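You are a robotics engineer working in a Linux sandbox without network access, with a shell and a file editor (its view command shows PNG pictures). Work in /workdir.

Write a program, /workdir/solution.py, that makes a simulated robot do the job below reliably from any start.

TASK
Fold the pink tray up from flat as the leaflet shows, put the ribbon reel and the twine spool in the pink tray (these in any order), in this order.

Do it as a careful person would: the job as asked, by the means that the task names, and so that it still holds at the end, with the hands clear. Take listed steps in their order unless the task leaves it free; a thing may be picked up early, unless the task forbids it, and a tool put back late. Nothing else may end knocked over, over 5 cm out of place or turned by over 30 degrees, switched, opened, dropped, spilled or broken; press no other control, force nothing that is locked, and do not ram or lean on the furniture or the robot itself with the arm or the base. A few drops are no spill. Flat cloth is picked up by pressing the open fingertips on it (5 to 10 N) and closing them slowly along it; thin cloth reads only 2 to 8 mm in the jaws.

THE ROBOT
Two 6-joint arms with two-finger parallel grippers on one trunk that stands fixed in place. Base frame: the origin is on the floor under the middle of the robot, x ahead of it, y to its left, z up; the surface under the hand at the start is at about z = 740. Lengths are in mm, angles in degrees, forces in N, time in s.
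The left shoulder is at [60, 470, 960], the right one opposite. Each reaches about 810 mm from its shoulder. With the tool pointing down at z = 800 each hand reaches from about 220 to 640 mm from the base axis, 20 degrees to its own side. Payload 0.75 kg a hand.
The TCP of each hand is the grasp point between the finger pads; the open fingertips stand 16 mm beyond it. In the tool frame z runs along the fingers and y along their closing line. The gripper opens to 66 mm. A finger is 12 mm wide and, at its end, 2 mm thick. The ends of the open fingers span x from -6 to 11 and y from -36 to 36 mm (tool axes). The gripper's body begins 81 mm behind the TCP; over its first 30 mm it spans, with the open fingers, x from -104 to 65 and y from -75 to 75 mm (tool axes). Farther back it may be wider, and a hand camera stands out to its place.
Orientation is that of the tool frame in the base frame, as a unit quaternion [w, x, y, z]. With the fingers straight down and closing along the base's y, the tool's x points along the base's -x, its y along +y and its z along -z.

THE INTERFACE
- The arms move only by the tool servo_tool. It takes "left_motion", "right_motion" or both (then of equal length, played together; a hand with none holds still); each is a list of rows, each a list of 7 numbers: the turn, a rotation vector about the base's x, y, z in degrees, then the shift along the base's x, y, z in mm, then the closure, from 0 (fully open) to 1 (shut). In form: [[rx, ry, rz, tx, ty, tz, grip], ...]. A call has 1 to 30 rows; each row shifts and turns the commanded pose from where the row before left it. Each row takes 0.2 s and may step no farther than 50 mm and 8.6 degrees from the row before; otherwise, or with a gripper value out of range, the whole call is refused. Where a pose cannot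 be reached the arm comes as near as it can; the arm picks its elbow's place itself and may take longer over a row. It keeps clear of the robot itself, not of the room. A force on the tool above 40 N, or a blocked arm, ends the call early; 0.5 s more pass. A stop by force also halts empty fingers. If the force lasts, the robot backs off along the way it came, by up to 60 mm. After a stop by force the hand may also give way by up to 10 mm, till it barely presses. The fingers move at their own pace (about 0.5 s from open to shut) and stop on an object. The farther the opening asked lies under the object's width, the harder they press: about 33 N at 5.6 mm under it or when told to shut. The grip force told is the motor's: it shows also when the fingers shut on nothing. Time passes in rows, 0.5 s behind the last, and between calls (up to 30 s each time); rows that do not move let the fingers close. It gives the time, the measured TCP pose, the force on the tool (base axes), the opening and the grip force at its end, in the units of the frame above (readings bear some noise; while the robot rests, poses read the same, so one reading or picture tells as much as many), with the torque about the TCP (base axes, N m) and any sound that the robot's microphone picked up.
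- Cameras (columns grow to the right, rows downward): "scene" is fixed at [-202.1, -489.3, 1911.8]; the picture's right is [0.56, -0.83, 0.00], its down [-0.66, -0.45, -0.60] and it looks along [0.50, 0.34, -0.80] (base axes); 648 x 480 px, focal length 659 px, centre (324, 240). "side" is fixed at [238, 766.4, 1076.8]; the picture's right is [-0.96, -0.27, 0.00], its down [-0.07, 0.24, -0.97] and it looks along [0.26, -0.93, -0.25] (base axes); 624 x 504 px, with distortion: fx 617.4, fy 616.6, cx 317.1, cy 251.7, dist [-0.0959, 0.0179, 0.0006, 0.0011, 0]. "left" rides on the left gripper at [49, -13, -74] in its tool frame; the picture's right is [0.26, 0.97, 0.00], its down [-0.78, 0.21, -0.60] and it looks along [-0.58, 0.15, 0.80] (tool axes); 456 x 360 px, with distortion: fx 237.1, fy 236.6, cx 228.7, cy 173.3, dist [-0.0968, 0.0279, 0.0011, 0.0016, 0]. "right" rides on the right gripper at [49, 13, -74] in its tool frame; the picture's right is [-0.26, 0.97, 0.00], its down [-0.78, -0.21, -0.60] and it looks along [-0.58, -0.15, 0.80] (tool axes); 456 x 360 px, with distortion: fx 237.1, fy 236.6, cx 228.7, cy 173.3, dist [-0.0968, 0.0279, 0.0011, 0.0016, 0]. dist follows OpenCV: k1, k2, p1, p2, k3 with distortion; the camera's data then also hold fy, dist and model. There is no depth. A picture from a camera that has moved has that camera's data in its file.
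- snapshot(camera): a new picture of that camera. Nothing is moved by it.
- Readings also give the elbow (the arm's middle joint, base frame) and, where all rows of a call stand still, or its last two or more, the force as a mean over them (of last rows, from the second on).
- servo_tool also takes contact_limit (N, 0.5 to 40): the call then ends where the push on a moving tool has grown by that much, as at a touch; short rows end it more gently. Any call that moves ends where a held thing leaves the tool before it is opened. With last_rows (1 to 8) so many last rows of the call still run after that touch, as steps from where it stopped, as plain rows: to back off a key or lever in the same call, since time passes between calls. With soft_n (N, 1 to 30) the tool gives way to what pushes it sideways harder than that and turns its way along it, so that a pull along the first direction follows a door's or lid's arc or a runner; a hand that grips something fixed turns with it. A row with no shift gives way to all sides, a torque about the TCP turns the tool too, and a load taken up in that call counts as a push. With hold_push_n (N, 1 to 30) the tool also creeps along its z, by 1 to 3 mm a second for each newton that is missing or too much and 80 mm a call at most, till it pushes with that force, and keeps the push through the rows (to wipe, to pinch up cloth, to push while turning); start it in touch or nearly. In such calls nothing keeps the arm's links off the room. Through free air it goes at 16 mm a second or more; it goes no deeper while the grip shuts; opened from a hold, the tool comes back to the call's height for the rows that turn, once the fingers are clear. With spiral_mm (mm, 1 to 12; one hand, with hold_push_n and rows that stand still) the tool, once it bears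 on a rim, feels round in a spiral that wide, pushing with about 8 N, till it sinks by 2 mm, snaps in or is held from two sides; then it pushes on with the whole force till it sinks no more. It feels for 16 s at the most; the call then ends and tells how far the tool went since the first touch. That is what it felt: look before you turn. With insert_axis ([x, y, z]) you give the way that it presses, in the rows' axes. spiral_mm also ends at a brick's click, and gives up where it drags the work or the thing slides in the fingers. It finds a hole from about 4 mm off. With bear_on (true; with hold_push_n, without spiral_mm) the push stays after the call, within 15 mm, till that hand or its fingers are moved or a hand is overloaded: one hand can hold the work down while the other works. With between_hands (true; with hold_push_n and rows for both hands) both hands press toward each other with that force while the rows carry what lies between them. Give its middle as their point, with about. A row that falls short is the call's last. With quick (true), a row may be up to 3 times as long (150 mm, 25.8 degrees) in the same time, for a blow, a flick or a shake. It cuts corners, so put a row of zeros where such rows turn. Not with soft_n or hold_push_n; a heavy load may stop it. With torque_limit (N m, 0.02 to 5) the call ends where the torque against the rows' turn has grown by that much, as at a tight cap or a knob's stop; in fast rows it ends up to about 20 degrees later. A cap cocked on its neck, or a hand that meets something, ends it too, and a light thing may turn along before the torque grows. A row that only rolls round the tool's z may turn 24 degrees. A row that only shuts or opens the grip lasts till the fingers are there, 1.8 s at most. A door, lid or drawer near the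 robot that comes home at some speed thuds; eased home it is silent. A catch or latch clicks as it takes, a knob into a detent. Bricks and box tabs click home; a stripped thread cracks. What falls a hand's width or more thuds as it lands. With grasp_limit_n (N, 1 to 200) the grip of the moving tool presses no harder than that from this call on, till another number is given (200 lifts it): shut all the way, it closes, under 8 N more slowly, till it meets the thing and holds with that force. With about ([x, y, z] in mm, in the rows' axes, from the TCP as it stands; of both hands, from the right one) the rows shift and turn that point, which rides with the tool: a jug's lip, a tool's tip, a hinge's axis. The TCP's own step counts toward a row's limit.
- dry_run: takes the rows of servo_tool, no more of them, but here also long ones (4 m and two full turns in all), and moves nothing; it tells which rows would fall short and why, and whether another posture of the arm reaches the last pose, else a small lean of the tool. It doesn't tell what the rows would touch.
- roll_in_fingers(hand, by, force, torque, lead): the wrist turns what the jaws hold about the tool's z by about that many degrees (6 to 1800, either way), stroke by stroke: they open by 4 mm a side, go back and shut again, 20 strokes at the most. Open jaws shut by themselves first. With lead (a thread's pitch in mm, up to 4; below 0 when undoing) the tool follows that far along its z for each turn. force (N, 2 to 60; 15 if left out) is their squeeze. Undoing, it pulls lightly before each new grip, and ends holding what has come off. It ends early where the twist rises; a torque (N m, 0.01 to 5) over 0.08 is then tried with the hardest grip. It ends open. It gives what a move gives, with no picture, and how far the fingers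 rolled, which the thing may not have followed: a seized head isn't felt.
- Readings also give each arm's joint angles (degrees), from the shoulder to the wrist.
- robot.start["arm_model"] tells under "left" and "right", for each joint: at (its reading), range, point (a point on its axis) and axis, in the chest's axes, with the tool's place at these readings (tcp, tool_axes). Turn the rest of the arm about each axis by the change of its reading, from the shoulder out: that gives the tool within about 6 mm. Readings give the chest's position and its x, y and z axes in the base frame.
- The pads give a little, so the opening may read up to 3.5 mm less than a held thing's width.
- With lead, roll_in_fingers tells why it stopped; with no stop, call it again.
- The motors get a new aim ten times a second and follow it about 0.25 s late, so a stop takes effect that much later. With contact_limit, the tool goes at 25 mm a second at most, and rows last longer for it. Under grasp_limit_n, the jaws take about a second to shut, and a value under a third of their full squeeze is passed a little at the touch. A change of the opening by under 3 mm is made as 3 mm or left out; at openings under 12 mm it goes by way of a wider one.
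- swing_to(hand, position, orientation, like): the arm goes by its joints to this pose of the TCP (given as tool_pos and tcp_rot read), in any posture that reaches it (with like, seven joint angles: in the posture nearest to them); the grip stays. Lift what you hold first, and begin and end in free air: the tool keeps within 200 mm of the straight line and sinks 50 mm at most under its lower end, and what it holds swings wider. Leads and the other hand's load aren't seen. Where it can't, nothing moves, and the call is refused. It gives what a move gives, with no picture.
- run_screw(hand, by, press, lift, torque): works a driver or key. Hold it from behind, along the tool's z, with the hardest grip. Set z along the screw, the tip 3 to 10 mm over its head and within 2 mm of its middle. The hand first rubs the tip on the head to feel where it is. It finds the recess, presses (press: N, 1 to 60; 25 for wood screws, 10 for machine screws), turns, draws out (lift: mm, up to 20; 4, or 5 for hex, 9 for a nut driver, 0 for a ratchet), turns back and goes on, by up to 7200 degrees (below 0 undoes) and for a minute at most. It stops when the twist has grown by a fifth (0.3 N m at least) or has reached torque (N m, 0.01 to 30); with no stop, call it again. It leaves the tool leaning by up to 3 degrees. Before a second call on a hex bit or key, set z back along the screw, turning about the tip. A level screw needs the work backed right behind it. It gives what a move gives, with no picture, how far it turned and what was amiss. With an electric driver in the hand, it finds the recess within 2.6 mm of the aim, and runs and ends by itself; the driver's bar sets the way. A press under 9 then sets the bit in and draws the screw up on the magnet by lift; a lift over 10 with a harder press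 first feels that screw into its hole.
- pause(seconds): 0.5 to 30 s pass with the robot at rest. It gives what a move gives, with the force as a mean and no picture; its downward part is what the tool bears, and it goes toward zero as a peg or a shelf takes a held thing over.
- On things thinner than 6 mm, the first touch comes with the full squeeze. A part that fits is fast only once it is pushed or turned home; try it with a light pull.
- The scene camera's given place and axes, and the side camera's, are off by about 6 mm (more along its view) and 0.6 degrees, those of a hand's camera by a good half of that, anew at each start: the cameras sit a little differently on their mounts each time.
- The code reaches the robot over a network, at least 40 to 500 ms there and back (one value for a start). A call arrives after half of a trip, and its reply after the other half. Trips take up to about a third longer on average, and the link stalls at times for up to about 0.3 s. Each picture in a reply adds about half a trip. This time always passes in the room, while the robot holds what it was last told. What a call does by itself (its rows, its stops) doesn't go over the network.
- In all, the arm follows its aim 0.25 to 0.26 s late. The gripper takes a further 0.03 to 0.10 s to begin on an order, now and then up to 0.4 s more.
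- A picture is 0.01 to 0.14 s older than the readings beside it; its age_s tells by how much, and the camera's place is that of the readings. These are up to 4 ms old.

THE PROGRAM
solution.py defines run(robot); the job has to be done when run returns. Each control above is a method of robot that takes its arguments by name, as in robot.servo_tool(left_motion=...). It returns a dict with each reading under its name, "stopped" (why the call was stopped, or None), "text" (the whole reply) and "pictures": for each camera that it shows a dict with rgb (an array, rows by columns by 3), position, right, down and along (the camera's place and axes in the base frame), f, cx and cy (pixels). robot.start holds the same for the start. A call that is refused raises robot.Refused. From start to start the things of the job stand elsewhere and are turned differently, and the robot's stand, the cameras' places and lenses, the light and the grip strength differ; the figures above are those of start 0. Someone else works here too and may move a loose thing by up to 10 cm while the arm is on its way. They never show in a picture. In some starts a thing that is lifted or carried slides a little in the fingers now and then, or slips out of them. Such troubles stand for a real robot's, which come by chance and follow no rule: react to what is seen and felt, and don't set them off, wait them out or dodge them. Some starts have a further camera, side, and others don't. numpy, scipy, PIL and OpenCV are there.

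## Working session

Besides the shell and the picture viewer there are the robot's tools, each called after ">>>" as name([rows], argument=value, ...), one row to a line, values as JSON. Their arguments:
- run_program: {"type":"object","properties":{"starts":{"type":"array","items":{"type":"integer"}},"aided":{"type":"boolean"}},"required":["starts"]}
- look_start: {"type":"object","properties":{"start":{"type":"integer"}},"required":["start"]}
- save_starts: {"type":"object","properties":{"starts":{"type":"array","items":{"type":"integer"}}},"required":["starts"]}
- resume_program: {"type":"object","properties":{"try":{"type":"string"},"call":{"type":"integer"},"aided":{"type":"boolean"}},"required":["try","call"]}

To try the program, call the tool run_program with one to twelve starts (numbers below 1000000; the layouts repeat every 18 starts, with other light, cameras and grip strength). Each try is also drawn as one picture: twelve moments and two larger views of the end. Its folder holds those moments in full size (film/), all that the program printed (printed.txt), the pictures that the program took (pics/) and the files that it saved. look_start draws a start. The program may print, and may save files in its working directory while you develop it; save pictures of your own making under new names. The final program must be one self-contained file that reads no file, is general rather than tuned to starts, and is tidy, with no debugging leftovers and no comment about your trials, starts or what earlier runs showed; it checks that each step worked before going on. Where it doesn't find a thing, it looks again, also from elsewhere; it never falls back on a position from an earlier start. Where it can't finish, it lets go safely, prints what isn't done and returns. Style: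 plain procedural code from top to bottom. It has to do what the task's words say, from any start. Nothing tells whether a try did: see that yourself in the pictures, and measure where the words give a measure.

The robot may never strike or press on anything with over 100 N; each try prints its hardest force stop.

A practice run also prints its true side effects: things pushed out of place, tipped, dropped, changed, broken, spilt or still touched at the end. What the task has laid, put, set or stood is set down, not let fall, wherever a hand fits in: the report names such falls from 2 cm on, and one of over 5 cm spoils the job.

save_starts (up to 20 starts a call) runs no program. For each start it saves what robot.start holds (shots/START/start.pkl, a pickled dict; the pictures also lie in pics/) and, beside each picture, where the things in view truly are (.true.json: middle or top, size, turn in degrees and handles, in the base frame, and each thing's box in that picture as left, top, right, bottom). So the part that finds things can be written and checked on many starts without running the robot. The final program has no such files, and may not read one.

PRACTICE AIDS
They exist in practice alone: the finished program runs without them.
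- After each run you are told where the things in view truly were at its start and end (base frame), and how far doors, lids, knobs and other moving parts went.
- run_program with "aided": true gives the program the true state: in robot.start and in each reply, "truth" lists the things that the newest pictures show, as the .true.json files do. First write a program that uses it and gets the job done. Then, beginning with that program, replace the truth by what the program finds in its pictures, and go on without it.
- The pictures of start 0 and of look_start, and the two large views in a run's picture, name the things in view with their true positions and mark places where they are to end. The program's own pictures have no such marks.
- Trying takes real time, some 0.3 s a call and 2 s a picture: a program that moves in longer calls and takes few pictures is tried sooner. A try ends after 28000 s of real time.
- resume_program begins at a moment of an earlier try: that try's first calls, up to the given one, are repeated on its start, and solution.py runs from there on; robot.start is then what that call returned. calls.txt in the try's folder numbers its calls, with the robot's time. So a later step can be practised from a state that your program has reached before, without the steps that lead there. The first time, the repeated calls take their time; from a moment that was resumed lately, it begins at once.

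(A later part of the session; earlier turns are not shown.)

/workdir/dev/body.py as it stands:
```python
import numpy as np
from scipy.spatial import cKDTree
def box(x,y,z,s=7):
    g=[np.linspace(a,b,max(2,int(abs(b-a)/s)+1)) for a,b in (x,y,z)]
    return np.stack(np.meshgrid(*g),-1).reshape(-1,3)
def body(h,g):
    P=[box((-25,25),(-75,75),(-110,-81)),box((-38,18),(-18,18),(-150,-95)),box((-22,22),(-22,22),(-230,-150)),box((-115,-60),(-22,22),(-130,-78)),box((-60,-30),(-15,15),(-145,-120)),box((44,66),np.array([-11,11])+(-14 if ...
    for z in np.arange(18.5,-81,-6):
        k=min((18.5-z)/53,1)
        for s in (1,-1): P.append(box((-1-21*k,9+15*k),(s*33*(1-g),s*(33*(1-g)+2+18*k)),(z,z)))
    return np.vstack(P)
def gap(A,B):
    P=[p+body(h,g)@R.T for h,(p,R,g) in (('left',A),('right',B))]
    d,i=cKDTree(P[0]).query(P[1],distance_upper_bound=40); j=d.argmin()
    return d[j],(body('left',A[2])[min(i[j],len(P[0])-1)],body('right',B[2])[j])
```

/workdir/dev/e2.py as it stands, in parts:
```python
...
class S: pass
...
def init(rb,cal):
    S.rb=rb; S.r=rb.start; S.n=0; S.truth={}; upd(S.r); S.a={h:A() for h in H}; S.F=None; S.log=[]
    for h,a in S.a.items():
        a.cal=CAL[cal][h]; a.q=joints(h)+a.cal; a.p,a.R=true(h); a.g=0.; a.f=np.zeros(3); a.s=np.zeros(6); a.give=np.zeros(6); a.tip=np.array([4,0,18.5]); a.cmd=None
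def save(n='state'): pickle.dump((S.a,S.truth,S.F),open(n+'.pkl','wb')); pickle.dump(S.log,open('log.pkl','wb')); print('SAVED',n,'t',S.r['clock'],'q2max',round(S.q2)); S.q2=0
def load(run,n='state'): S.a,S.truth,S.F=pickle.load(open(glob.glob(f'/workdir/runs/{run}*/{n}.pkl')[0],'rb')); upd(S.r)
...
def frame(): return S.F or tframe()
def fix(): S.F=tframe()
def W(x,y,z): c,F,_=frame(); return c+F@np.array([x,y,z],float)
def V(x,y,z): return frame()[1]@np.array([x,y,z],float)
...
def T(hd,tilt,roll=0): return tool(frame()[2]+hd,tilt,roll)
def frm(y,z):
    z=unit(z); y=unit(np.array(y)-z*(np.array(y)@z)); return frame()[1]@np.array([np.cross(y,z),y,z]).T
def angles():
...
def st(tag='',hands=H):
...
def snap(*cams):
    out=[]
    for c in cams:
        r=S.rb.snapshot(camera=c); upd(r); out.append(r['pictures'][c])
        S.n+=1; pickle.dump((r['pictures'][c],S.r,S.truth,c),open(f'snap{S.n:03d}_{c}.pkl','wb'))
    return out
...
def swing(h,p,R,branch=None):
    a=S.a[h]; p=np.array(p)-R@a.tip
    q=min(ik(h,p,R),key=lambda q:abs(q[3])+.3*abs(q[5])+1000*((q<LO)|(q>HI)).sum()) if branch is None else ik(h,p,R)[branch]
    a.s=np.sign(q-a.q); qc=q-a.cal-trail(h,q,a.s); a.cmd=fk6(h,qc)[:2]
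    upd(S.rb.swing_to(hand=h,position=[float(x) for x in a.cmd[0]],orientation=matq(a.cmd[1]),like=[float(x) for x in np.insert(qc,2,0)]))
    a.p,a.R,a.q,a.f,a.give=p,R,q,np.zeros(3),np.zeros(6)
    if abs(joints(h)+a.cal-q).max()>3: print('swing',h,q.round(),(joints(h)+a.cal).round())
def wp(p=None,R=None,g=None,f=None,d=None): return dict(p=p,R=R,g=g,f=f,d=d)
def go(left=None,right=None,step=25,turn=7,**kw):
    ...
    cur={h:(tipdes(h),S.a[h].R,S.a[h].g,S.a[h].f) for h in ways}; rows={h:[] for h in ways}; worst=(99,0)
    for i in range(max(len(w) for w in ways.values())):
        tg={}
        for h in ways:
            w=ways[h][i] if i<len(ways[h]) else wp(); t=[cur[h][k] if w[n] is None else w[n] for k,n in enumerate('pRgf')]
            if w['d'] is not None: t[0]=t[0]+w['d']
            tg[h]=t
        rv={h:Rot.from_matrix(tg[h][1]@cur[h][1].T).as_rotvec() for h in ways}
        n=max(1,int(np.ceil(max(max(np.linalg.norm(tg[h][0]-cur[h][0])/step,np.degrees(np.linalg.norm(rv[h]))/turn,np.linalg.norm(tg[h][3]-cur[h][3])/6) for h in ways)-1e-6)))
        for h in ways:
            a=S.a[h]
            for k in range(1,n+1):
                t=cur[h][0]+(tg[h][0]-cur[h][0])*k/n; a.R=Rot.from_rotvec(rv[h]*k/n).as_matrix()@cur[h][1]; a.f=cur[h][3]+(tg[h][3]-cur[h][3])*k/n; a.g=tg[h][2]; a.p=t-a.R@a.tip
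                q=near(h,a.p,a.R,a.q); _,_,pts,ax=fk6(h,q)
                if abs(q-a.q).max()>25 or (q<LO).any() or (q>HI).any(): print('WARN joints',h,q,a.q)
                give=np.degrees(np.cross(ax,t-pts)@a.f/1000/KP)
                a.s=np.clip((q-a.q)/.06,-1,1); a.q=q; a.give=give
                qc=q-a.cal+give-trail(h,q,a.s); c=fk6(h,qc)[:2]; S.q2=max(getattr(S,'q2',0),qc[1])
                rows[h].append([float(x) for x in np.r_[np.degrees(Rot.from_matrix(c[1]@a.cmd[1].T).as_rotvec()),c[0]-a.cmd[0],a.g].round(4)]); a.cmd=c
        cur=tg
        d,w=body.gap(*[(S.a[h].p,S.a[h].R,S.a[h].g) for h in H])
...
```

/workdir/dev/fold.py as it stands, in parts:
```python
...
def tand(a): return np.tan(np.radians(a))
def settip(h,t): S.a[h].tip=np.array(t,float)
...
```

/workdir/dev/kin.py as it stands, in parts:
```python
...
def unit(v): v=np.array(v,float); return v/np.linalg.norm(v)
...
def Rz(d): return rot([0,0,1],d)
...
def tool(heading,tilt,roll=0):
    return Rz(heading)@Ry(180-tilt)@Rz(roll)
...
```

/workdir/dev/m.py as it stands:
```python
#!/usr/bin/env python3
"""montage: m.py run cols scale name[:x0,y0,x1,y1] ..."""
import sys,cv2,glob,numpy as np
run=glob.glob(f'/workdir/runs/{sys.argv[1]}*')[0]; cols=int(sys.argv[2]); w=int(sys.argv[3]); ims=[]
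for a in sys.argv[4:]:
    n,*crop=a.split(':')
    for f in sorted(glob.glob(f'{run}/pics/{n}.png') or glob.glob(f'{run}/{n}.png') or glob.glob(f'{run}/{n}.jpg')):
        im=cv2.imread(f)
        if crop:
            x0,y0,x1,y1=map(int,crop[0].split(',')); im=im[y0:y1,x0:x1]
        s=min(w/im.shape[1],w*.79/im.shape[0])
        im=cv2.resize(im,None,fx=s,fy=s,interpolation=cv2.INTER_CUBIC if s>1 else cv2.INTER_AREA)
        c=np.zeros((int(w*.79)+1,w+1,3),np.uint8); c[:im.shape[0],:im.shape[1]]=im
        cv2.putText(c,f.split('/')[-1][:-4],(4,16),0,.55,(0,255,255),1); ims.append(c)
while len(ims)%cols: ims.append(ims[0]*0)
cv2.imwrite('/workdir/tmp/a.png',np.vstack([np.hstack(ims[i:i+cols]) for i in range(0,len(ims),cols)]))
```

>>> resume_program(try="019_start9", call=6, aided=true)

```text
start 9: the program crashed; ended at 108 s after 37 calls; force stops 0; side effects: ct box is still touched; picture: runs/032_start9/film.png
truly, at the start (base frame, mm): pink tray middle [352.0, 71.0, 741.0], turned -97.0 degrees; ribbon reel middle [463.0, 372.0, 750.0], turned -128.0 degrees; pink tray inside top [356.0, 70.0, 743.0], turned -97.0 degrees; twine spool middle [458.0, -329.0, 755.0], turned 75.0 degrees; pink tray right inner wall middle [326.0, -129.0, 741.0], turned to 0.0 degrees (shut 90.0, open 0.0); pink tray right wall top middle [330.0, -97.0, 741.0], turned to 0.0 degrees (shut 90.0, open 0.0); pink tray right outer wall middle [334.0, -65.0, 741.0], turned to 0.0 degrees (shut 90.0, open 0.0); pink tray right back ear middle [428.0, -75.0, 741.0], turned to 0.0 degrees (shut 90.0, open 0.0); pink tray right front ear middle [241.0, -50.0, 741.0], turned to 0.0 degrees (shut 90.0, open 0.0); pink tray left outer wall middle [370.0, 207.0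, 741.0], turned to 0.0 degrees (shut 90.0, open 0.0); pink tray left front ear middle [276.0, 217.0, 741.0], turned to 0.0 degrees (shut 90.0, open 0.0); pink tray front wall middle [257.0, 83.0, 741.0], turned to 0.0 degrees (shut 90.0, open 0.0); pink tray back wall middle [447.0, 59.0, 741.0], turned to 0.0 degrees (shut 90.0, open 0.0); pink tray left wall top middle [374.0, 239.0, 741.0], turned to 0.0 degrees (shut 90.0, open 0.0); pink tray left inner wall middle [378.0, 271.0, 741.0], turned to 0.0 degrees (shut 90.0, open 0.0); pink tray left back ear middle [463.0, 192.0, 741.0], turned to 0.0 degrees (shut 90.0, open 0.0)
truly, at the end (base frame, mm): pink tray middle [383.0, -24.0, 741.0], turned -94.0 degrees; ribbon reel middle [463.0, 372.0, 750.0], turned -128.0 degrees; pink tray inside top [387.0, -24.0, 743.0], turned -94.0 degrees; twine spool middle [458.0, -329.0, 755.0], turned 75.0 degrees; pink tray back wall middle [453.0, -29.0, 770.0], turned to 81.1 degrees (shut 90.0, open 0.0); pink tray front wall middle [287.0, -18.0, 742.0], turned to 0.0 degrees (shut 90.0, open 0.0); pink tray right front ear middle [279.0, -152.0, 742.0], turned to 0.0 degrees (shut 90.0, open 0.0); pink tray right outer wall middle [373.0, -161.0, 742.0], turned to 0.0 degrees (shut 90.0, open 0.0); pink tray right back ear middle [449.0, -163.0, 768.0], turned to -9.4 degrees (shut 90.0, open 0.0); pink tray right wall top middle [371.0, -194.0, 742.0], turned to 0.0 degrees (shut 90.0, open 0.0); pink tray left outer wall middle [392.0, 113.0, 742.0], turned to 0.1 degrees (shut 90.0, open 0.0); pink tray left back ear middle [467.0, 105.0, 768.0], turned to -9.4 degrees (shut 90.0, open 0.0); pink tray right inner wall middle [369.0, -225.0, 742.0], turned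 to -0.0 degrees (shut 90.0, open 0.0); pink tray left wall top middle [394.0, 145.0, 742.0], turned to 0.1 degrees (shut 90.0, open 0.0); pink tray left front ear middle [298.0, 117.0, 742.0], turned to 0.0 degrees (shut 90.0, open 0.0); pink tray left inner wall middle [396.0, 177.0, 742.0], turned to 0.0 degrees (shut 90.0, open 0.0)
truly, parts that move: pink tray right inner wall turns from 90 (shut) to 0 (open) degrees: 0 at the start, 0 to 0 on the way, -0 at the end; pink tray right wall top turns from 90 (shut) to 0 (open) degrees: 0 at the start, 0 to 0.1 on the way, 0 at the end; pink tray right outer wall turns from 90 (shut) to 0 (open) degrees: 0 at the start, 0 to 0 on the way, 0 at the end; pink tray right back ear turns from 90 (shut) to 0 (open) degrees: 0 at the start, -23.5 to 0 on the way, -9.4 at the end; pink tray right front ear turns from 90 (shut) to 0 (open) degrees: 0 at the start, 0 to 0 on the way, 0 at the end; pink tray left outer wall turns from 90 (shut) to 0 (open) degrees: 0 at the start, 0 to 0.1 on the way, 0.1 at the end; pink tray left front ear turns from 90 (shut) to 0 (open) degrees: 0 at the start, 0 to 0 on the way, 0 at the end; pink tray front wall turns from 90 (shut) to 0 (open) degrees: 0 at the start, 0 to 0.9 on the way, 0 at the end
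94 eLf=-9 eRf=-9 f=81 |l [-31 -19 3] e[-1.2 0.4 0.3] F[-5 3 20] |r [92 -60 38] e[-1.7 1.1 -1 ] F[-11 -9 2]
done t65 @384,-25,741 y-94 eLf=-9 eRf=-9 f=81
SAVED a t 64.8 q2max 61
in t76 @384,-25,741 y-94 eLf=-9 eRf=-9 f=81 |l [31 -16 3] e[1 2 0.3] F[2 4 19] |r [-131 -62 2] e[-6.7 -1.6 1.8] F[-13 -3 15] g63.6
20 t80 @384,-25,741 y-94 eLf=-9 eRf=-9 f=81 n=1 |l [30 -16 3] e[0.2 1.6 0.3] F[3 3 21] |r [-102 -66 20] e[20.3 -5.5 -0.1] F[-2 -0 -4]
46 t84 @384,-25,741 y-94 eLf=-9 eRf=-9 f=81 n=1 |l [30 -16 3] e[0.2 2.3 0 ] F[5 1 22] |r [-89 -67 40] e[18.9 -7.3 -2.1] F[0 -0 -5]
free t86 @384,-25,741 y-94 eLf=-9 eRf=-9 f=81 n=1 |r [-130 -61 32] e[1.6 -0.7 -0.4] F[1 1 2]
fold58 t93 @384,-24,741 y-94 eLf=-9 eRf=-9 f=81 |r [-89 -62 40] e[8.2 -2.1 1.9] F[4 7 -5]
fold91 t96 @384,-24,741 y-94 eLf=-9 eRf=-9 f=81 |r [-57 -64 51] e[9.7 -3.6 2.5] F[4 7 -3]
fold130 t99 @384,-24,741 y-94 eLf=-9 eRf=-9 f=81 |r [-27 -70 34] e[10.9 -10.4 -3.8] F[1 0 3]
fold148 t101 @384,-24,741 y-94 eLf=-9 eRf=-9 f=81 |r [-22 -70 20] e[5.4 -9.9 -7.5] F[-4 -4 4]
fold151 t102 @384,-24,741 y-94 eLf=-9 eRf=-9 f=81 |r [-22 -70 18] e[4.2 -10 -7.4] F[-3 -4 4]
TEXT ["right hand out of reach, approached as far as the arm can: row 21 (row 21: the arm would meet the robot's body; short by 3.0 mm and 0.0 degrees)"]
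!! t108 @383,-24,741 y-94 eLf=-9 eRf=-9 f=81 |l [29 -16 3] e[-1.1 2.1 -0 ] F[5 -3 24] |r [-98 -60 32] e[11.1 0.2 49.2] F[1 1 2]
Traceback (most recent call last):
  File "solution.py", line 7, in run
    wall(-1,'right',tilt=1,lean=0)
    ~~~~^^^^^^^^^^^^^^^^^^^^^^^^^^
  File "/workdir/dev/fold.py", line 37, in wall
    both([wp(pt(a,y,46.5,1.5),f=frc(a,0,K*max(a-rest,0)/46.5)) for a in np.arange(top-6,rest-20,-6)]); st('back')
    ~~~~^^^^^^^^^^^^^^^^^^^^^^^^^^^^^^^^^^^^^^^^^^^^^^^^^^^^^^^^^^^^^^^^^^^^^^^^^^^^^^^^^^^^^^^^^^^^^
  File "/workdir/dev/fold.py", line 20, in both
    def both(ws): go(**{h:ws,k:[wp() if w['f'] is None else wp(f=V(0,0,-P)-w['f']*[1,1,0]) for w in ws]},step=6)
                  ~~^^^^^^^^^^^^^^^^^^^^^^^^^^^^^^^^^^^^^^^^^^^^^^^^^^^^^^^^^^^^^^^^^^^^^^^^^^^^^^^^^^^^^^^^^^^^
  File "/workdir/dev/e2.py", line 107, in go
    if m: print('TEXT',m); st('!!'); raise RuntimeError('short')
                                     ^^^^^^^^^^^^^^^^^^^^^^^^^^^
RuntimeError: short
```

```bash
cd /workdir; head -11 runs/032_start9/printed.txt; ls runs/032_start9/pics; grep -n "6[3-6]\.. s" runs/032_start9/calls.txt; python3 dev/m.py 032 2 600 '*side:100,150,500,470'
```

```text
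in t29 @386,-24,741 y-93 |l [-30 -18 3] e[0.3 0.6 -0.4] F[-8 1 21] |r [127 -63 2] e[2.6 -2 1.9] F[2 -6 5]
20 t33 @384,-24,742 y-94 f=13 |l [-30 -19 3] e[-0.3 0.3 0.3] F[-9 0 21] |r [123 -66 16] e[0.6 -5.5 -3.9] F[9 0 -6]
46 t36 @384,-25,741 y-94 f=8 |l [-31 -19 3] e[-1.1 -0.1 0.3] F[-6 -2 21] |r [82 -49 31] e[-26.3 11.7 -11.9] F[11 10 -6]
free t39 @384,-25,741 y-94 f=8 |r [131 -60 32] e[-0.2 1.4 -0.1] F[-11 -10 2]
fold59 t45 @384,-25,741 y-94 f=54 |r [98 -60 41] e[2.9 0.7 2 ] F[14 10 -4]
fold89 t48 @384,-25,741 y-94 f=88 |r [67 -59 53] e[-1.4 2.2 4.8] F[8 5 -2]
fold128 t51 @384,-25,741 y-94 eLf=-1 eRf=-1 f=135 |r [34 -58 38] e[-5.2 3.4 -1.1] F[-2 -5 6]
fold149 t53 @384,-25,741 y-94 eLf=-15 eRf=-15 f=142 |r [30 -58 34] e[2.3 3 7.1] F[10 5 12]
fold152 t54 @384,-25,741 y-94 eLf=-22 eRf=-22 f=145 |r [28 -58 32] e[2.2 3.1 7.3] F[10 6 14]
back t59 @384,-25,741 y-94 eLf=-9 eRf=-9 f=81 |l [-31 -19 3] e[-1.2 0.4 0.3] F[-5 3 20] |r [92 -60 38] e[-1.7 1.1 -1 ] F[-11 -9 2]
done t65 @384,-25,741 y-94 eLf=-9 eRf=-9 f=81
033_side.json
033_side.png
059_side.json
059_side.png
26:26 64.8 s servo_tool
27:27 66.6 s swing_to
```

View /workdir/tmp/a.png

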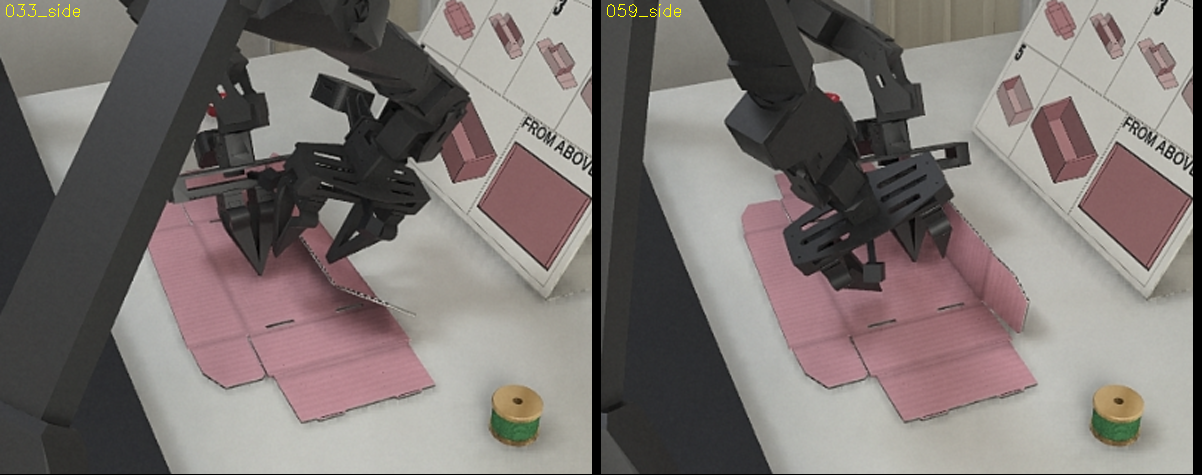

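```bash
cd /workdir; cat > solution.py <<'E'
import sys; sys.path.insert(0,'/workdir/dev')
from fold import *
def run(robot):
    init(robot,9); load('019','a'); S.F=(np.array([0,0,740.]),np.eye(3),0)
    for h in H: settip(h,[0,0,0])
    swing('left',[340,260,900],tool(-90,20))
    for roll in (0,180):
        swing('right',[330,-80,850],tool(90,10,roll)); go(right=[wp(g=0.)]*2); p0,R0=S.a['right'].cmd
        for lean in (0,15):
            for z in (5,-15):
                o=[]
                for tilt in (-5,5,12,20):
                    R=frm([-1,0,0],[tand(tilt),tand(lean),-1])@Rz(roll); t=np.array([4,34*np.sign(-R[0,1]),18.5])
                    p=np.array([290,-80,740+z])-R@t
                    rows=[[*np.degrees(Rot.from_matrix(R@R0.T).as_rotvec()),*(p-p0),0]]+[[0,0,0,-4,0,0,0]]*29
                    r=robot.dry_run(right_motion=[[float(x) for x in w] for w in rows])
                    m=re.search(r'row (\d+): ([^;]*);',r['text']); o.append((tilt,290-4*(int(m.group(1))-1) if m else None,m and m.group(2)[-6:]))
                print('roll',roll,'lean',lean,'z',z,o)
E
```

```text
(no output)
```

>>> resume_program(try="019_start9", call=6)

```text
start 9: the program ran to its end; ended at 28 s after 37 calls; force stops 0; side effects: none; picture: runs/033_start9/film.png
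truly, at the start (base frame, mm): pink tray middle [352.0, 71.0, 741.0], turned -97.0 degrees; ribbon reel middle [463.0, 372.0, 750.0], turned -128.0 degrees; pink tray inside top [356.0, 70.0, 743.0], turned -97.0 degrees; twine spool middle [458.0, -329.0, 755.0], turned 75.0 degrees; pink tray right inner wall middle [326.0, -129.0, 741.0], turned to 0.0 degrees (shut 90.0, open 0.0); pink tray right wall top middle [330.0, -97.0, 741.0], turned to 0.0 degrees (shut 90.0, open 0.0); pink tray right outer wall middle [334.0, -65.0, 741.0], turned to 0.0 degrees (shut 90.0, open 0.0); pink tray right back ear middle [428.0, -75.0, 741.0], turned to 0.0 degrees (shut 90.0, open 0.0); pink tray right front ear middle [241.0, -50.0, 741.0], turned to 0.0 degrees (shut 90.0, open 0.0); pink tray left outer wall middle [370.0, 207.0, 741.0], turned to 0.0 degrees (shut 90.0, open 0.0); pink tray left front ear middle [276.0, 217.0, 741.0], turned to 0.0 degrees (shut 90.0, open 0.0); pink tray front wall middle [257.0, 83.0, 741.0], turned to 0.0 degrees (shut 90.0, open 0.0); pink tray back wall middle [447.0, 59.0, 741.0], turned to 0.0 degrees (shut 90.0, open 0.0); pink tray left wall top middle [374.0, 239.0, 741.0], turned to 0.0 degrees (shut 90.0, open 0.0); pink tray left inner wall middle [378.0, 271.0, 741.0], turned to 0.0 degrees (shut 90.0, open 0.0); pink tray left back ear middle [463.0, 192.0, 741.0], turned to 0.0 degrees (shut 90.0, open 0.0)
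truly, at the end (base frame, mm): pink tray middle [386.0, -24.0, 742.0], turned -93.0 degrees; ribbon reel middle [463.0, 372.0, 750.0], turned -128.0 degrees; pink tray inside top [390.0, -24.0, 743.0], turned -93.0 degrees; twine spool middle [458.0, -329.0, 755.0], turned 75.0 degrees; pink tray front wall middle [291.0, -19.0, 742.0], turned to 0.0 degrees (shut 90.0, open 0.0); pink tray right front ear middle [286.0, -154.0, 742.0], turned to 0.0 degrees (shut 90.0, open 0.0); pink tray right outer wall middle [380.0, -161.0, 741.0], turned to -0.0 degrees (shut 90.0, open 0.0); pink tray right wall top middle [378.0, -193.0, 742.0], turned to 0.1 degrees (shut 90.0, open 0.0); pink tray right inner wall middle [377.0, -225.0, 742.0], turned to 0.0 degrees (shut 90.0, open 0.0); pink tray left inner wall middle [395.0, 178.0, 742.0], turned to 0.0 degrees (shut 90.0, open 0.0); pink tray back wall middle [482.0, -28.0, 742.0], turned to 0.0 degrees (shut 90.0, open 0.0); pink tray right back ear middle [474.0, -162.0, 742.0], turned to 0.0 degrees (shut 90.0, open 0.0); pink tray left wall top middle [394.0, 146.0, 742.0], turned to 0.1 degrees (shut 90.0, open 0.0); pink tray left front ear middle [298.0, 115.0, 742.0], turned to 0.0 degrees (shut 90.0, open 0.0); pink tray left outer wall middle [392.0, 114.0, 741.0], turned to -0.0 degrees (shut 90.0, open 0.0); pink tray left back ear middle [486.0, 107.0, 742.0], turned to 0.0 degrees (shut 90.0, open 0.0)
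truly, parts that move: pink tray right inner wall turns from 90 (shut) to 0 (open) degrees: 0 at the start, 0 to 0 on the way, 0 at the end; pink tray right wall top turns from 90 (shut) to 0 (open) degrees: 0 at the start, 0 to 0.1 on the way, 0.1 at the end; pink tray right outer wall turns from 90 (shut) to 0 (open) degrees: 0 at the start, 0 to 0 on the way, -0 at the end; pink tray right back ear turns from 90 (shut) to 0 (open) degrees: 0 at the start, 0 to 0 on the way, 0 at the end; pink tray right front ear turns from 90 (shut) to 0 (open) degrees: 0 at the start, 0 to 0 on the way, 0 at the end; pink tray left outer wall turns from 90 (shut) to 0 (open) degrees: 0 at the start, 0 to 0 on the way, -0 at the end; pink tray left front ear turns from 90 (shut) to 0 (open) degrees: 0 at the start, 0 to 0 on the way, 0 at the end; pink tray front wall turns from 90 (shut) to 0 (open) degrees: 0 at the start, 0 to 0 on the way, 0 at the end
roll 0 lean 0 z 5 [(-5, 194, 's body'), (5, 222, 's body'), (12, 234, 's body'), (20, 250, 's body')]
roll 0 lean 0 z -15 [(-5, 206, 's body'), (5, 222, 's body'), (12, 238, 's body'), (20, 250, 's body')]
roll 0 lean 15 z 5 [(-5, 206, 's body'), (5, 222, 's body'), (12, 234, 's body'), (20, 250, 's body')]
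roll 0 lean 15 z -15 [(-5, 206, 's body'), (5, 222, 's body'), (12, 238, 's body'), (20, 250, 's body')]
roll 180 lean 0 z 5 [(-5, 190, 's body'), (5, 222, 's body'), (12, 234, 's body'), (20, 274, 'ulder)')]
roll 180 lean 0 z -15 [(-5, 206, 's body'), (5, 222, 's body'), (12, 238, 's body'), (20, 286, 'ulder)')]
roll 180 lean 15 z 5 [(-5, 206, 's body'), (5, 222, 's body'), (12, 234, 's body'), (20, 290, 'ulder)')]
roll 180 lean 15 z -15 [(-5, 206, 's body'), (5, 222, 's body'), (12, 238, 's body'), (20, 290, 'ulder)')]
```

```bash
cd /workdir; python3 - <<'E'
s=open('/workdir/dev/e2.py').read()
s=s.replace("a.g=tg[h][2]; a.p=t-a.R@a.tip","a.g=tg[h][2]; sd=getattr(a,'side',0)\n                if sd: a.g=cur[h][2]+(tg[h][2]-cur[h][2])*k/n; a.tip=np.array([a.tip[0],sd*(33*(1-a.g)+1),18.5])\n                a.p=t-a.R@a.tip")
s=s.replace("np.linalg.norm(tg[h][3]-cur[h][3])/6)","np.linalg.norm(tg[h][3]-cur[h][3])/6,abs(tg[h][2]-cur[h][2])*8*abs(getattr(S.a[h],'side',0)))")
open('/workdir/dev/e2.py','w').write(s)
E
cat > dev/fold.py <<'E'
from e2 import *
SG={'left':1,'right':-1}; OT={'left':'right','right':'left'}
Z3=np.zeros(3); P=21
def sind(a): return np.sin(np.radians(a))
def cosd(a): return np.cos(np.radians(a))
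def tand(a): return np.tan(np.radians(a))
def settip(h,x,side=0):
    a=S.a[h]; a.side=side; a.tip=np.array([x,side*(33*(1-a.g)+1),18.5])
def grip(h,g):
    a=S.a[h]; a.side=0; go(**{h:[wp(g=float(g))]*3})
def sideof(R,d): return np.sign(R[:,1]@V(*d))
def hold(k,x,y,tilt=25,P=P):
    R=T(-SG[k]*90,tilt,180); grip(k,1); settip(k,-1)
    swing(k,W(x,y,120),R); go(**{k:[wp(W(x,y,12))]})
    go(**{k:[wp(W(x,y,3)),wp(f=V(0,0,-P))]},step=5)
def unhold(k):
    go(**{k:[wp(f=Z3),wp(d=V(0,0,120)),wp(d=V(0,SG[k]*120,0))]})
def both(h,ws,step=6):
    k=OT[h]; p=S.a[k].f[2]; go(**{h:ws,k:[wp() if w['f'] is None else wp(f=np.array([0,0,p])-w['f']*[1,1,0]) for w in ws]},step=step)
def mom(a): return min(a,.44*a+7.3)
def nudge(h,R,d,at,hinge,L,a0,to,N,K,tilt,rate=1.5):
    """d outward direction (tray frame), at lateral offset vector"""
    d=np.array(d,float); up=np.array([0,0,1.]); o=min(L*sind(a0),12)
    def pt(u,z): return W(*(at+d*u+up*z))
    def edge(a): return pt(hinge+L*cosd(a)+1.5*sind(a)-o*sind(tilt),1.5+L*sind(a)-1.5*cosd(a)-o*cosd(tilt))
    def frc(a,n,t): return V(*(-d*(n*cosd(a)+t*sind(a))+up*(t*cosd(a)-n*sind(a))))
    e=edge(a0); D=V(*d); dn=V(0,0,-4.)*(L*sind(a0)<12)
    go(**{h:[wp(e+6*D+[0,0,10],R,f=Z3)]})
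    both(h,[wp(e+5*D+[0,0,4]),wp(e+5*D),wp(f=dn),wp(e+2*D,f=dn-2*D),wp(e-D,f=dn-3*D),wp(f=dn-N*.7*D),wp(f=dn-N*D),wp()]); st('in',[h])
    both(h,[wp(f=dn*(1-i/2)-N*D) for i in (1,2)]+[wp(edge(a),f=frc(a,N,K*min(a-a0,mom(a))/L)) for a in np.arange(a0+rate,to+.1,rate)]); st(f'to{to:.0f}',[h])
    both(h,[wp(edge(to)+frc(to,-10,0),f=Z3),wp(edge(to)+frc(to,-18,0)),wp(edge(to/2)+frc(to/2,-18,0))],step=12); st('free',[])
def wall(s,h,lean=0,tilt=8,N=10,K=4.5,top=156):
    k=OT[h]; g=SG[h]; key='f' if s>0 else 'n'; fix()
    y=max(-90,-85-frame()[0][1]); hold(k,-s*30,y+40)
    def Rt(t,l=20): return frm([g,0,0],[-s*tand(t),-g*tand(l),-1])
    def pt(a,y,r,o=0): return W(s*(66.4+r*cosd(a)+o*sind(a)),y,1.5+r*sind(a)-o*cosd(a))
    def frc(a,n,t): return V(-s*(n*cosd(a)+t*sind(a)),0,-n*sind(a)+t*cosd(a))
    R=Rt(tilt,lean); grip(h,0); settip(h,4+5*(lean>3),sideof(R,[s,0,0]))
    swing(h,W(s*125,y,90),R)
    for i in range(4):
        a0=max(angles()[key],0)
        if a0>11: break
        fix(); nudge(h,R,[s,0,0],np.array([0,y,0]),66.4,58.5,a0,34+a0,N,K,tilt)
    else: raise RuntimeError('no lift')
    fix(); ws=[]
    for a in np.arange(a0,top+.1,3):
        t=np.interp(a,[40,130],[tilt,30]); tq=K*min(mom(a),a-a0)
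        p=pt(a,y,58.5,1.5)+12*V(-s*sind(t),0,-cosd(t)) if a<90-t else pt(a,y,46.5,1.5)
        ws.append((a,wp(p,Rt(t,np.interp(a,[30,90],[lean,20])),f=frc(a,np.interp(a,[a0,a0+5,40,70],[2,5,5,0]),tq/np.interp(a,[70,90],[58,46.5])))))
    go(**{h:[wp(ws[0][1]['p']+V(s*8,0,0))]})
    for lo,hi in ((0,92),(92,180)):
        w=[x for x in ws if lo<=x[0]<hi]; both(h,[x[1] for x in w]); st(f'fold{w[-1][0]:.0f}',[h])
    both(h,[wp(pt(a,y,46.5,1.5),f=frc(a,0,K*max(a-90,0)/46.5)) for a in np.arange(top-6,69,-6)])
    go(**{h:[wp(d=V(0,0,70)),wp(d=V(0,g*130,0))]}); unhold(k); st('done',[])
def ear(s,h,G=18):
    g=SG[h]; fix()
    def Rt(t): return frm([g,0,0],[s*tand(t),-g*tand(12),-1])
    R=Rt(8); grip(h,1); settip(h,4,sideof(R,[-s,0,0]))
    def p(v,u,z=15): return W(s*v,g*u,z)
    swing(h,p(100,135,110),R)
    go(**{h:[wp(p(102,135))]}); st('by',[h])
    go(**{h:[wp(p(62,135),Rt(0)),wp(p(28,135),g=1-54/66)]},step=8); st('swept',[h])
    go(**{h:[wp(p(28,105)),wp(p(28,68))]},step=8); st('adv',[h])
    go(**{h:[wp(p(34,68),g=1-36/66),wp(p(68-G,68),g=1-G/66),wp()]},step=4); st('pinch',[h]); snap('side')
    go(**{h:[wp(p(20,68),g=1-62/66)]},step=6)
    go(**{h:[wp(p(20,110)),wp(p(20,140)),wp(p(20,140,110))]},step=10); st('eardone',[])
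def chain(o,c,r):
    e=lambda a:np.array([cosd(a),sind(a)])
    return np.array([108.2,1.5])+58*e(o)+6.9*e(o+c/2)+r*e(o+c)+1.5*e(o+c-90)
def endlift(h,tilt=20):
    g=SG[h]; K='L' if g>0 else 'R'; fix()
    R=frm([0,g,0],[0,-g*tand(tilt),-1]); R=R if R[0,0]>0 else R@Rz(180)
    grip(h,0); settip(h,4,sideof(R,[0,g,0])); swing(h,W(0,g*236,110),R)
    for i in range(3):
        A=angles(); a0=max(A[K+'t']+A[K+'i']+2*A[K+'o'],0)
        if a0>15: break
        fix(); nudge(h,R,[0,g,0],Z3,170,60.1,a0,72,6,1.5,tilt,rate=3)
    go(**{h:wp(d=V(0,g*10,50))})
def roll(h,r=33):
    g=SG[h]; K='L' if g>0 else 'R'; fix(); A=angles(); o0,c0=A[K+'o'],A[K+'t']+A[K+'i']
    def Rt(t): R=frm([0,g,0],[0,-g*tand(t),-1]); return R if R[0,0]>0 else R@Rz(180)
    def p(q): return W(0,g*q[0],max(q[1],3))
    grip(h,1); settip(h,4,sideof(Rt(40),[0,-g,0])); ws=[]
    for k in np.linspace(0,1,25):
        o=o0+(92-o0)*k; c=c0+(58-c0)*k; t=np.interp(o,[30,92],[40,20])
        q=chain(o,c,r) if o+c>110-t else chain(o,c,57)-(57-r)*np.array([sind(t-20),cosd(t-20)])
        ws.append(wp(p(q),Rt(t),g=np.interp(o,[45,85],[1,.1])))
    go(**{h:[wp(ws[0]['p']+V(0,g*25,20),Rt(40)),wp(ws[0]['p']+V(0,g*20,0))]})
    for a,b in ((0,8),(8,16),(16,25)): both(h,ws[a:b],8); st('up',[h])
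    snap('side')
    for cs in ((66,74,82,90),(100,110,120),(128,135)):
        both(h,[wp(p(chain(92,c,r)),Rt(np.interp(c,[58,135],[20,3]))) for c in cs]); st(f'c{cs[-1]}',[h])
    snap('side',h)
    both(h,[wp(g=1-36/66)]); st('backed',[h])
    both(h,[wp(p((88,28)),Rt(0),g=1-22/66)],4); st('g22',[h])
    both(h,[wp(p((98,26)),g=1-12/66)],4); st('g12',[h])
    grip(h,1); st('shut',[h]); snap('side',h)
    grip(h,.6); go(**{h:[wp(d=V(0,0,90))]}); st('rolled',[])
def drag(goal,u=130):
    fix(); c,F,yaw=frame()
    for h in H: settip(h,9); swing(h,W(0,SG[h]*u,110),T(-SG[h]*80,20))
    go(**{h:[wp(g=1.),wp(W(0,SG[h]*u,12))] for h in H})
    go(**{h:[wp(W(0,SG[h]*u,3)),wp(f=V(0,0,-3))] for h in H},step=5)
    ways={h:[] for h in H}; d=unit(goal-c)*1.5
    for k in np.linspace(0,1,7)[1:]:
        for h in H:
            r=Rz(-yaw*k); ways[h].append(wp(c+(goal-c)*k+r@F@[0,SG[h]*u,3],r@S.a[h].R,f=V(0,0,-3)+d))
    go(**ways,step=10); st('dragged')
    go(**{h:[wp(f=np.zeros(3)),wp(d=V(0,0,110))] for h in H}); fix()
E
cat > solution.py <<'E'
import sys; sys.path.insert(0,'/workdir/dev')
from fold import *
def run(robot):
    init(robot,9); load('032','a'); fix()
    wall(-1,'right',tilt=7); save('a')
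    hold('left',0,50,12,14)
    ear(1,'right'); ear(-1,'right'); save('b')
    endlift('right'); save('c')
    roll('right')
    snap('side')
    save()
E
```

```text
(no output)
```

>>> resume_program(try="032_start9", call=26, aided=true)

```text
start 9: the program crashed; ended at 157 s after 38 calls; force stops 1, the hardest at 40 N; side effects: none; picture: runs/034_start9/film.png
truly, at the start (base frame, mm): pink tray middle [352.0, 71.0, 741.0], turned -97.0 degrees; ribbon reel middle [463.0, 372.0, 750.0], turned -128.0 degrees; pink tray inside top [356.0, 70.0, 743.0], turned -97.0 degrees; twine spool middle [458.0, -329.0, 755.0], turned 75.0 degrees; pink tray right inner wall middle [326.0, -129.0, 741.0], turned to 0.0 degrees (shut 90.0, open 0.0); pink tray right wall top middle [330.0, -97.0, 741.0], turned to 0.0 degrees (shut 90.0, open 0.0); pink tray right outer wall middle [334.0, -65.0, 741.0], turned to 0.0 degrees (shut 90.0, open 0.0); pink tray right back ear middle [428.0, -75.0, 741.0], turned to 0.0 degrees (shut 90.0, open 0.0); pink tray right front ear middle [241.0, -50.0, 741.0], turned to 0.0 degrees (shut 90.0, open 0.0); pink tray left outer wall middle [370.0, 207.0, 741.0], turned to 0.0 degrees (shut 90.0, open 0.0); pink tray left front ear middle [276.0, 217.0, 741.0], turned to 0.0 degrees (shut 90.0, open 0.0); pink tray front wall middle [257.0, 83.0, 741.0], turned to 0.0 degrees (shut 90.0, open 0.0); pink tray back wall middle [447.0, 59.0, 741.0], turned to 0.0 degrees (shut 90.0, open 0.0); pink tray left wall top middle [374.0, 239.0, 741.0], turned to 0.0 degrees (shut 90.0, open 0.0); pink tray left inner wall middle [378.0, 271.0, 741.0], turned to 0.0 degrees (shut 90.0, open 0.0); pink tray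 left back ear middle [463.0, 192.0, 741.0], turned to 0.0 degrees (shut 90.0, open 0.0)
truly, at the end (base frame, mm): pink tray middle [402.0, -1.0, 743.0], turned -97.0 degrees; ribbon reel middle [463.0, 372.0, 750.0], turned -128.0 degrees; pink tray inside top [406.0, -1.0, 744.0], turned -97.0 degrees; twine spool middle [458.0, -329.0, 755.0], turned 75.0 degrees; pink tray right front ear middle [336.0, -128.0, 767.0], turned to 8.5 degrees (shut 90.0, open 0.0); pink tray front wall middle [348.0, 6.0, 769.0], turned to 115.1 degrees (shut 90.0, open 0.0); pink tray left outer wall middle [418.0, 136.0, 742.0], turned to 0.8 degrees (shut 90.0, open 0.0); pink tray back wall middle [473.0, -9.0, 771.0], turned to 81.0 degrees (shut 90.0, open 0.0); pink tray right outer wall middle [386.0, -137.0, 743.0], turned to -2.7 degrees (shut 90.0, open 0.0); pink tray left front ear middle [353.0, 139.0, 771.0], turned to -22.4 degrees (shut 90.0, open 0.0); pink tray left back ear middle [493.0, 124.0, 768.0], turned to -9.3 degrees (shut 90.0, open 0.0); pink tray right wall top middle [382.0, -169.0, 741.0], turned to 2.3 degrees (shut 90.0, open 0.0); pink tray left wall top middle [422.0, 168.0, 742.0], turned to 0.1 degrees (shut 90.0, open 0.0); pink tray right inner wall middle [379.0, -201.0, 742.0], turned to 0.2 degrees (shut 90.0, open 0.0); pink tray left inner wall middle [425.0, 200.0, 742.0], turned to 0.0 degrees (shut 90.0, open 0.0); pink tray right back ear middle [456.0, -142.0, 771.0], turned to 1.8 degrees (shut 90.0, open 0.0)
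truly, parts that move: pink tray right inner wall turns from 90 (shut) to 0 (open) degrees: 0 at the start, 0 to 0.2 on the way, 0.2 at the end; pink tray right wall top turns from 90 (shut) to 0 (open) degrees: 0 at the start, 0 to 2.3 on the way, 2.3 at the end; pink tray right outer wall turns from 90 (shut) to 0 (open) degrees: 0 at the start, -2.8 to 0.3 on the way, -2.7 at the end; pink tray right back ear turns from 90 (shut) to 0 (open) degrees: 0 at the start, -23.5 to 9.4 on the way, 1.8 at the end; pink tray right front ear turns from 90 (shut) to 0 (open) degrees: 0 at the start, -35.1 to 9.6 on the way, 8.5 at the end; pink tray left outer wall turns from 90 (shut) to 0 (open) degrees: 0 at the start, 0 to 0.8 on the way, 0.8 at the end; pink tray left front ear turns from 90 (shut) to 0 (open) degrees: 0 at the start, -35.1 to 0 on the way, -22.4 at the end; pink tray front wall turns from 90 (shut) to 0 (open) degrees: 0 at the start, 0 to 149.5 on the way, 115.1 at the end
 t111 @384,-25,741 y-94 eLf=-9 eLn=-35 eRf=-9 eRn=-35 f=81 n=150 |r [-27 -58 26] e[-2.2 1.7 3.2] F[-12 -12 19]
done t121 @384,-26,741 y-94 eLf=-9 eLn=-23 eRf=-9 eRn=-23 f=81 n=79
SAVED a t 120.9 q2max 61
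by t132 @384,-25,741 y-94 eLf=-9 eLn=-23 eRf=-3 eRn=-23 f=82 n=79 |r [102 -136 14] e[-0.4 -1 -1 ] F[-1 -2 4]
swept t135 @376,-25,743 y-99 t1 Lo=1 Ro=-3 Rt=2 eLf=-9 eLn=-22 eRf=9 eRn=-23 f=113 n=79 |r [39 -140 18] e[11.5 -5 3 ] F[11 4 -2] g53.1
CLOSE (np.float64(9.853311275207606), (array([ 66., -25., -93.]), array([-91.4,  22. , -78. ])))
adv t137 @375,-24,741 y-99 Lo=1 Rt=1 eLf=-9 eLn=-22 eRf=2 eRn=-23 f=114 n=79 |r [48 -82 17] e[20.2 -14.5 1.9] F[-1 -11 5] g53.1
CLOSE (np.float64(7.217183875039682), (array([ 66., -25., -93.]), array([-91.4,  22. , -78. ])))
pinch t140 @375,-24,741 y-99 Rt=1 eLf=-9 eLn=-22 eRf=2 eRn=-23 f=108 n=79 |r [55 -71 15] e[4.9 -3.2 0.2] F[-1 -2 -1] g17.4
CLOSE (np.float64(6.409972159544295), (array([ 66., -25., -93.]), array([-91.4,  22. , -78. ])))
eardone t146 @365,-25,741 y-105 Rt=1 eLf=-9 eLn=-22 eRf=2 eRn=-23 f=81 n=79
by t151 @365,-24,741 y-105 Rt=1 eLf=-9 eLn=-22 eRf=2 eRn=-10 f=81 n=78 |r [-107 -135 15] e[-4.7 0.3 -0.3] F[-1 1 5]
swept t154 @377,-24,743 y-100 t1 Lo=1 Ro=-3 Rt=2 eLf=-9 eLn=-22 eRf=2 eRn=10 f=81 n=113 |r [-36 -133 15] e[-8.4 1.5 0 ] F[-6 -5 4] g53.1
!! t157 @402,-1,743 y-97 t1 Lo=1 Ro=-3 Rt=2 eLf=-9 eLn=-22 eRf=2 eRn=8 f=81 n=115 |l [24 81 3] e[14.9 27 -0.2] F[1 0 2] |r [-17 -90 12] e[11.3 -22.2 -2.7] F[-0 1 2] g53.1 STOP stopped in row 9 (right hand): the force on the tool passed its limit 
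stopped in row 9 (right hand): the force on the tool passed its limit at 40 N (the readings are from after the stop); the commanded pose is now the measured one
Traceback (most recent call last):
  File "solution.py", line 7, in run
    ear(1,'right'); ear(-1,'right'); save('b')
                    ~~~^^^^^^^^^^^^
  File "/workdir/dev/fold.py", line 63, in ear
    go(**{h:[wp(p(28,105)),wp(p(28,68))]},step=8); st('adv',[h])
    ~~^^^^^^^^^^^^^^^^^^^^^^^^^^^^^^^^^^^^^^^^^^^
  File "/workdir/dev/e2.py", line 107, in go
    if S.r['stopped']: st('!!'); print(S.r['stopped']); raise RuntimeError('stopped')
                                                        ^^^^^^^^^^^^^^^^^^^^^^^^^^^^^
RuntimeError: stopped
```

```bash
cd /workdir; head -9 runs/034_start9/printed.txt; grep -n " 12[01]\.. s" runs/034_start9/calls.txt; ls runs/034_start9/film; python3 dev/m.py 034 2 600 '*side:100,150,500,470' 'film/09*' 'film/10*' 'film/11*'
```

```text
in t79 @384,-25,741 y-94 eLf=-9 eRf=-9 f=81 |r [-123 -61 1] e[0.9 -1.3 0.6] F[-12 -2 5]
to34 t84 @384,-25,741 y-94 eLf=-9 eRf=-9 f=81 n=25 |r [-118 -61 25] e[-1.8 -1.3 -6.7] F[-10 2 -7]
free t86 @384,-25,741 y-94 eLf=-9 eRf=-9 f=81 n=7
in t90 @384,-25,741 y-94 eLf=-9 eRf=-9 f=81 n=7 |r [-122 -60 1] e[1 -0.1 0.5] F[-10 1 4]
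to41 t96 @384,-25,741 y-94 eLf=-9 eRf=-9 f=81 n=32 |r [-114 -60 24] e[-2.7 -0.3 -6.7] F[-11 0 -5]
free t98 @384,-25,741 y-94 eLf=-9 eRf=-9 f=81 n=11
fold89 t105 @384,-25,741 y-94 eLf=-9 eRf=-9 f=81 n=83 |r [-72 -57 46] e[-3.5 2.8 -2.2] F[-0 9 -5]
fold155 t111 @384,-25,741 y-94 eLf=-9 eLn=-35 eRf=-9 eRn=-35 f=81 n=150 |r [-27 -58 26] e[-2.2 1.7 3.2] F[-12 -12 19]
done t121 @384,-26,741 y-94 eLf=-9 eLn=-23 eRf=-9 eRn=-23 f=81 n=79
46:46 120.9 s servo_tool
00_12s.png
01_24s.png
02_39s.png
03_51s.png
04_65s.png
05_79s.png
06_85s.png
07_96s.png
08_115s.png
09_128s.png
10_146s.png
11_157s.png
```

View /workdir/tmp/a.png

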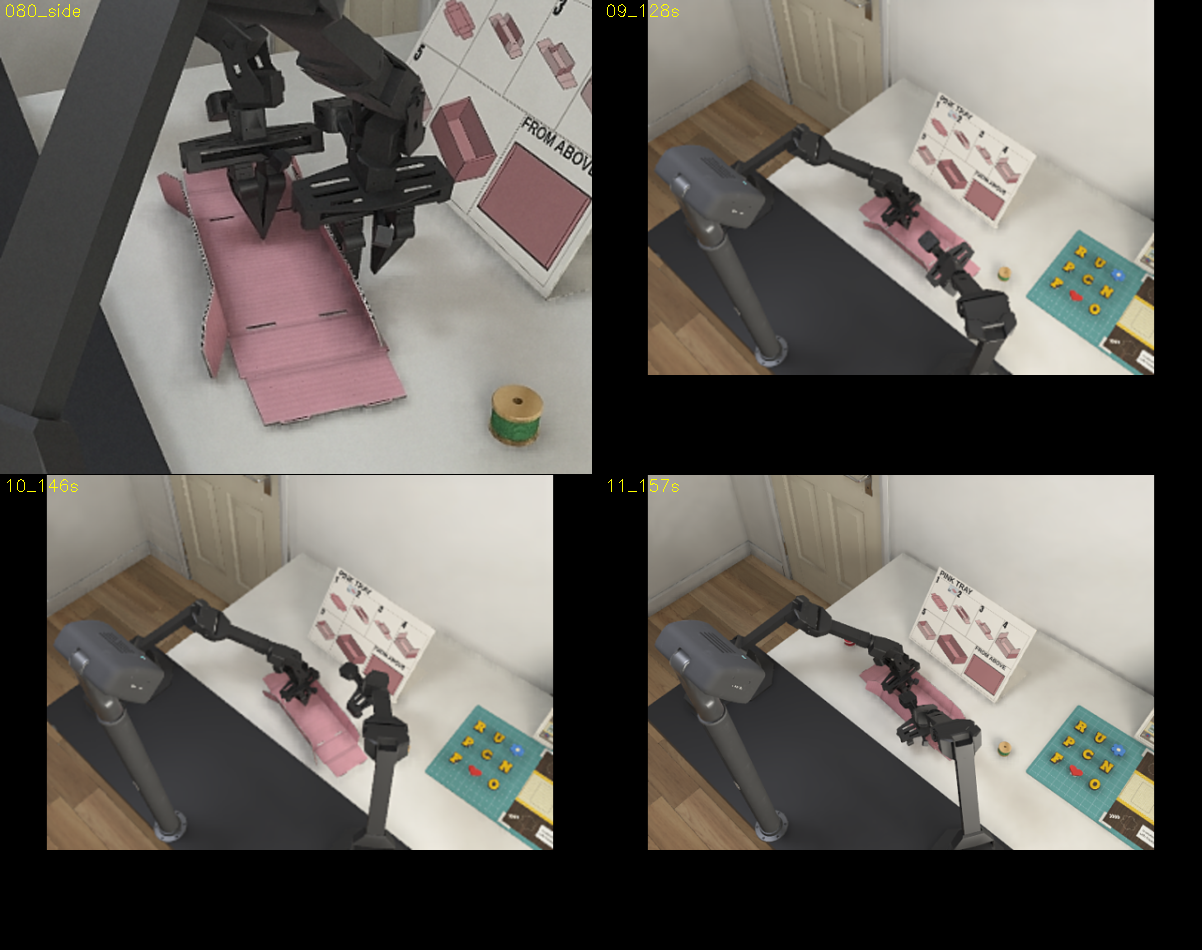

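```bash
cd /workdir; python3 - <<'E'
s=open('/workdir/dev/fold.py').read()
i=s.index('def ear('); j=s.index('def chain(')
s=s[:i]+'''def ear(s,h,top=158,r=40,zt=34,th=84):
    g=SG[h]; fix(); key='e'+('L' if g>0 else 'R')+('f' if s>0 else 'n'); a0=angles()[key]
    def pose(a,dz=0):
        up=np.array([s*cosd(th),0,sind(th)]); inw=np.array([-s*sind(th),0,cosd(th)]); e=np.array([0,g,0])*cosd(a)+inw*sind(a)
        x=-s*e*np.array([1,1,0]); x=unit(x); x=-x; z=np.array([0,0,-1.])
        return W(*(np.array([s*66.4,g*105,1.5])+up*zt+e*r+[0,0,dz])),frame()[1]@np.array([x,np.cross(z,x),z]).T
    grip(h,1-40/66); settip(h,4); p,R=pose(a0,90); swing(h,p,R)
    go(**{h:[wp(*pose(a0))]}); grip(h,1-7/66); st('fork',[h])
    for lo,hi in ((a0,45),(45,95),(95,top)):
        go(**{h:[wp(*pose(a)) for a in np.linspace(lo,hi,10)[1:]]}); st(f'ear{hi}',[h])
    snap('side')
    go(**{h:[wp(*pose(a)) for a in np.linspace(top,85,10)[1:]]}); grip(h,1-25/66)
    go(**{h:[wp(d=V(0,0,80))]}); st('eardone',[])
'''+s[j:]
open('/workdir/dev/fold.py','w').write(s)
E
cat > solution.py <<'E'
import sys; sys.path.insert(0,'/workdir/dev')
from fold import *
def run(robot):
    init(robot,9); load('034','a'); fix()
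    hold('left',0,65,15,14)
    ear(1,'right'); ear(-1,'right'); save('b')
    endlift('right'); save('c')
    roll('right')
    snap('side')
    save()
E
```

```text
(no output)
```

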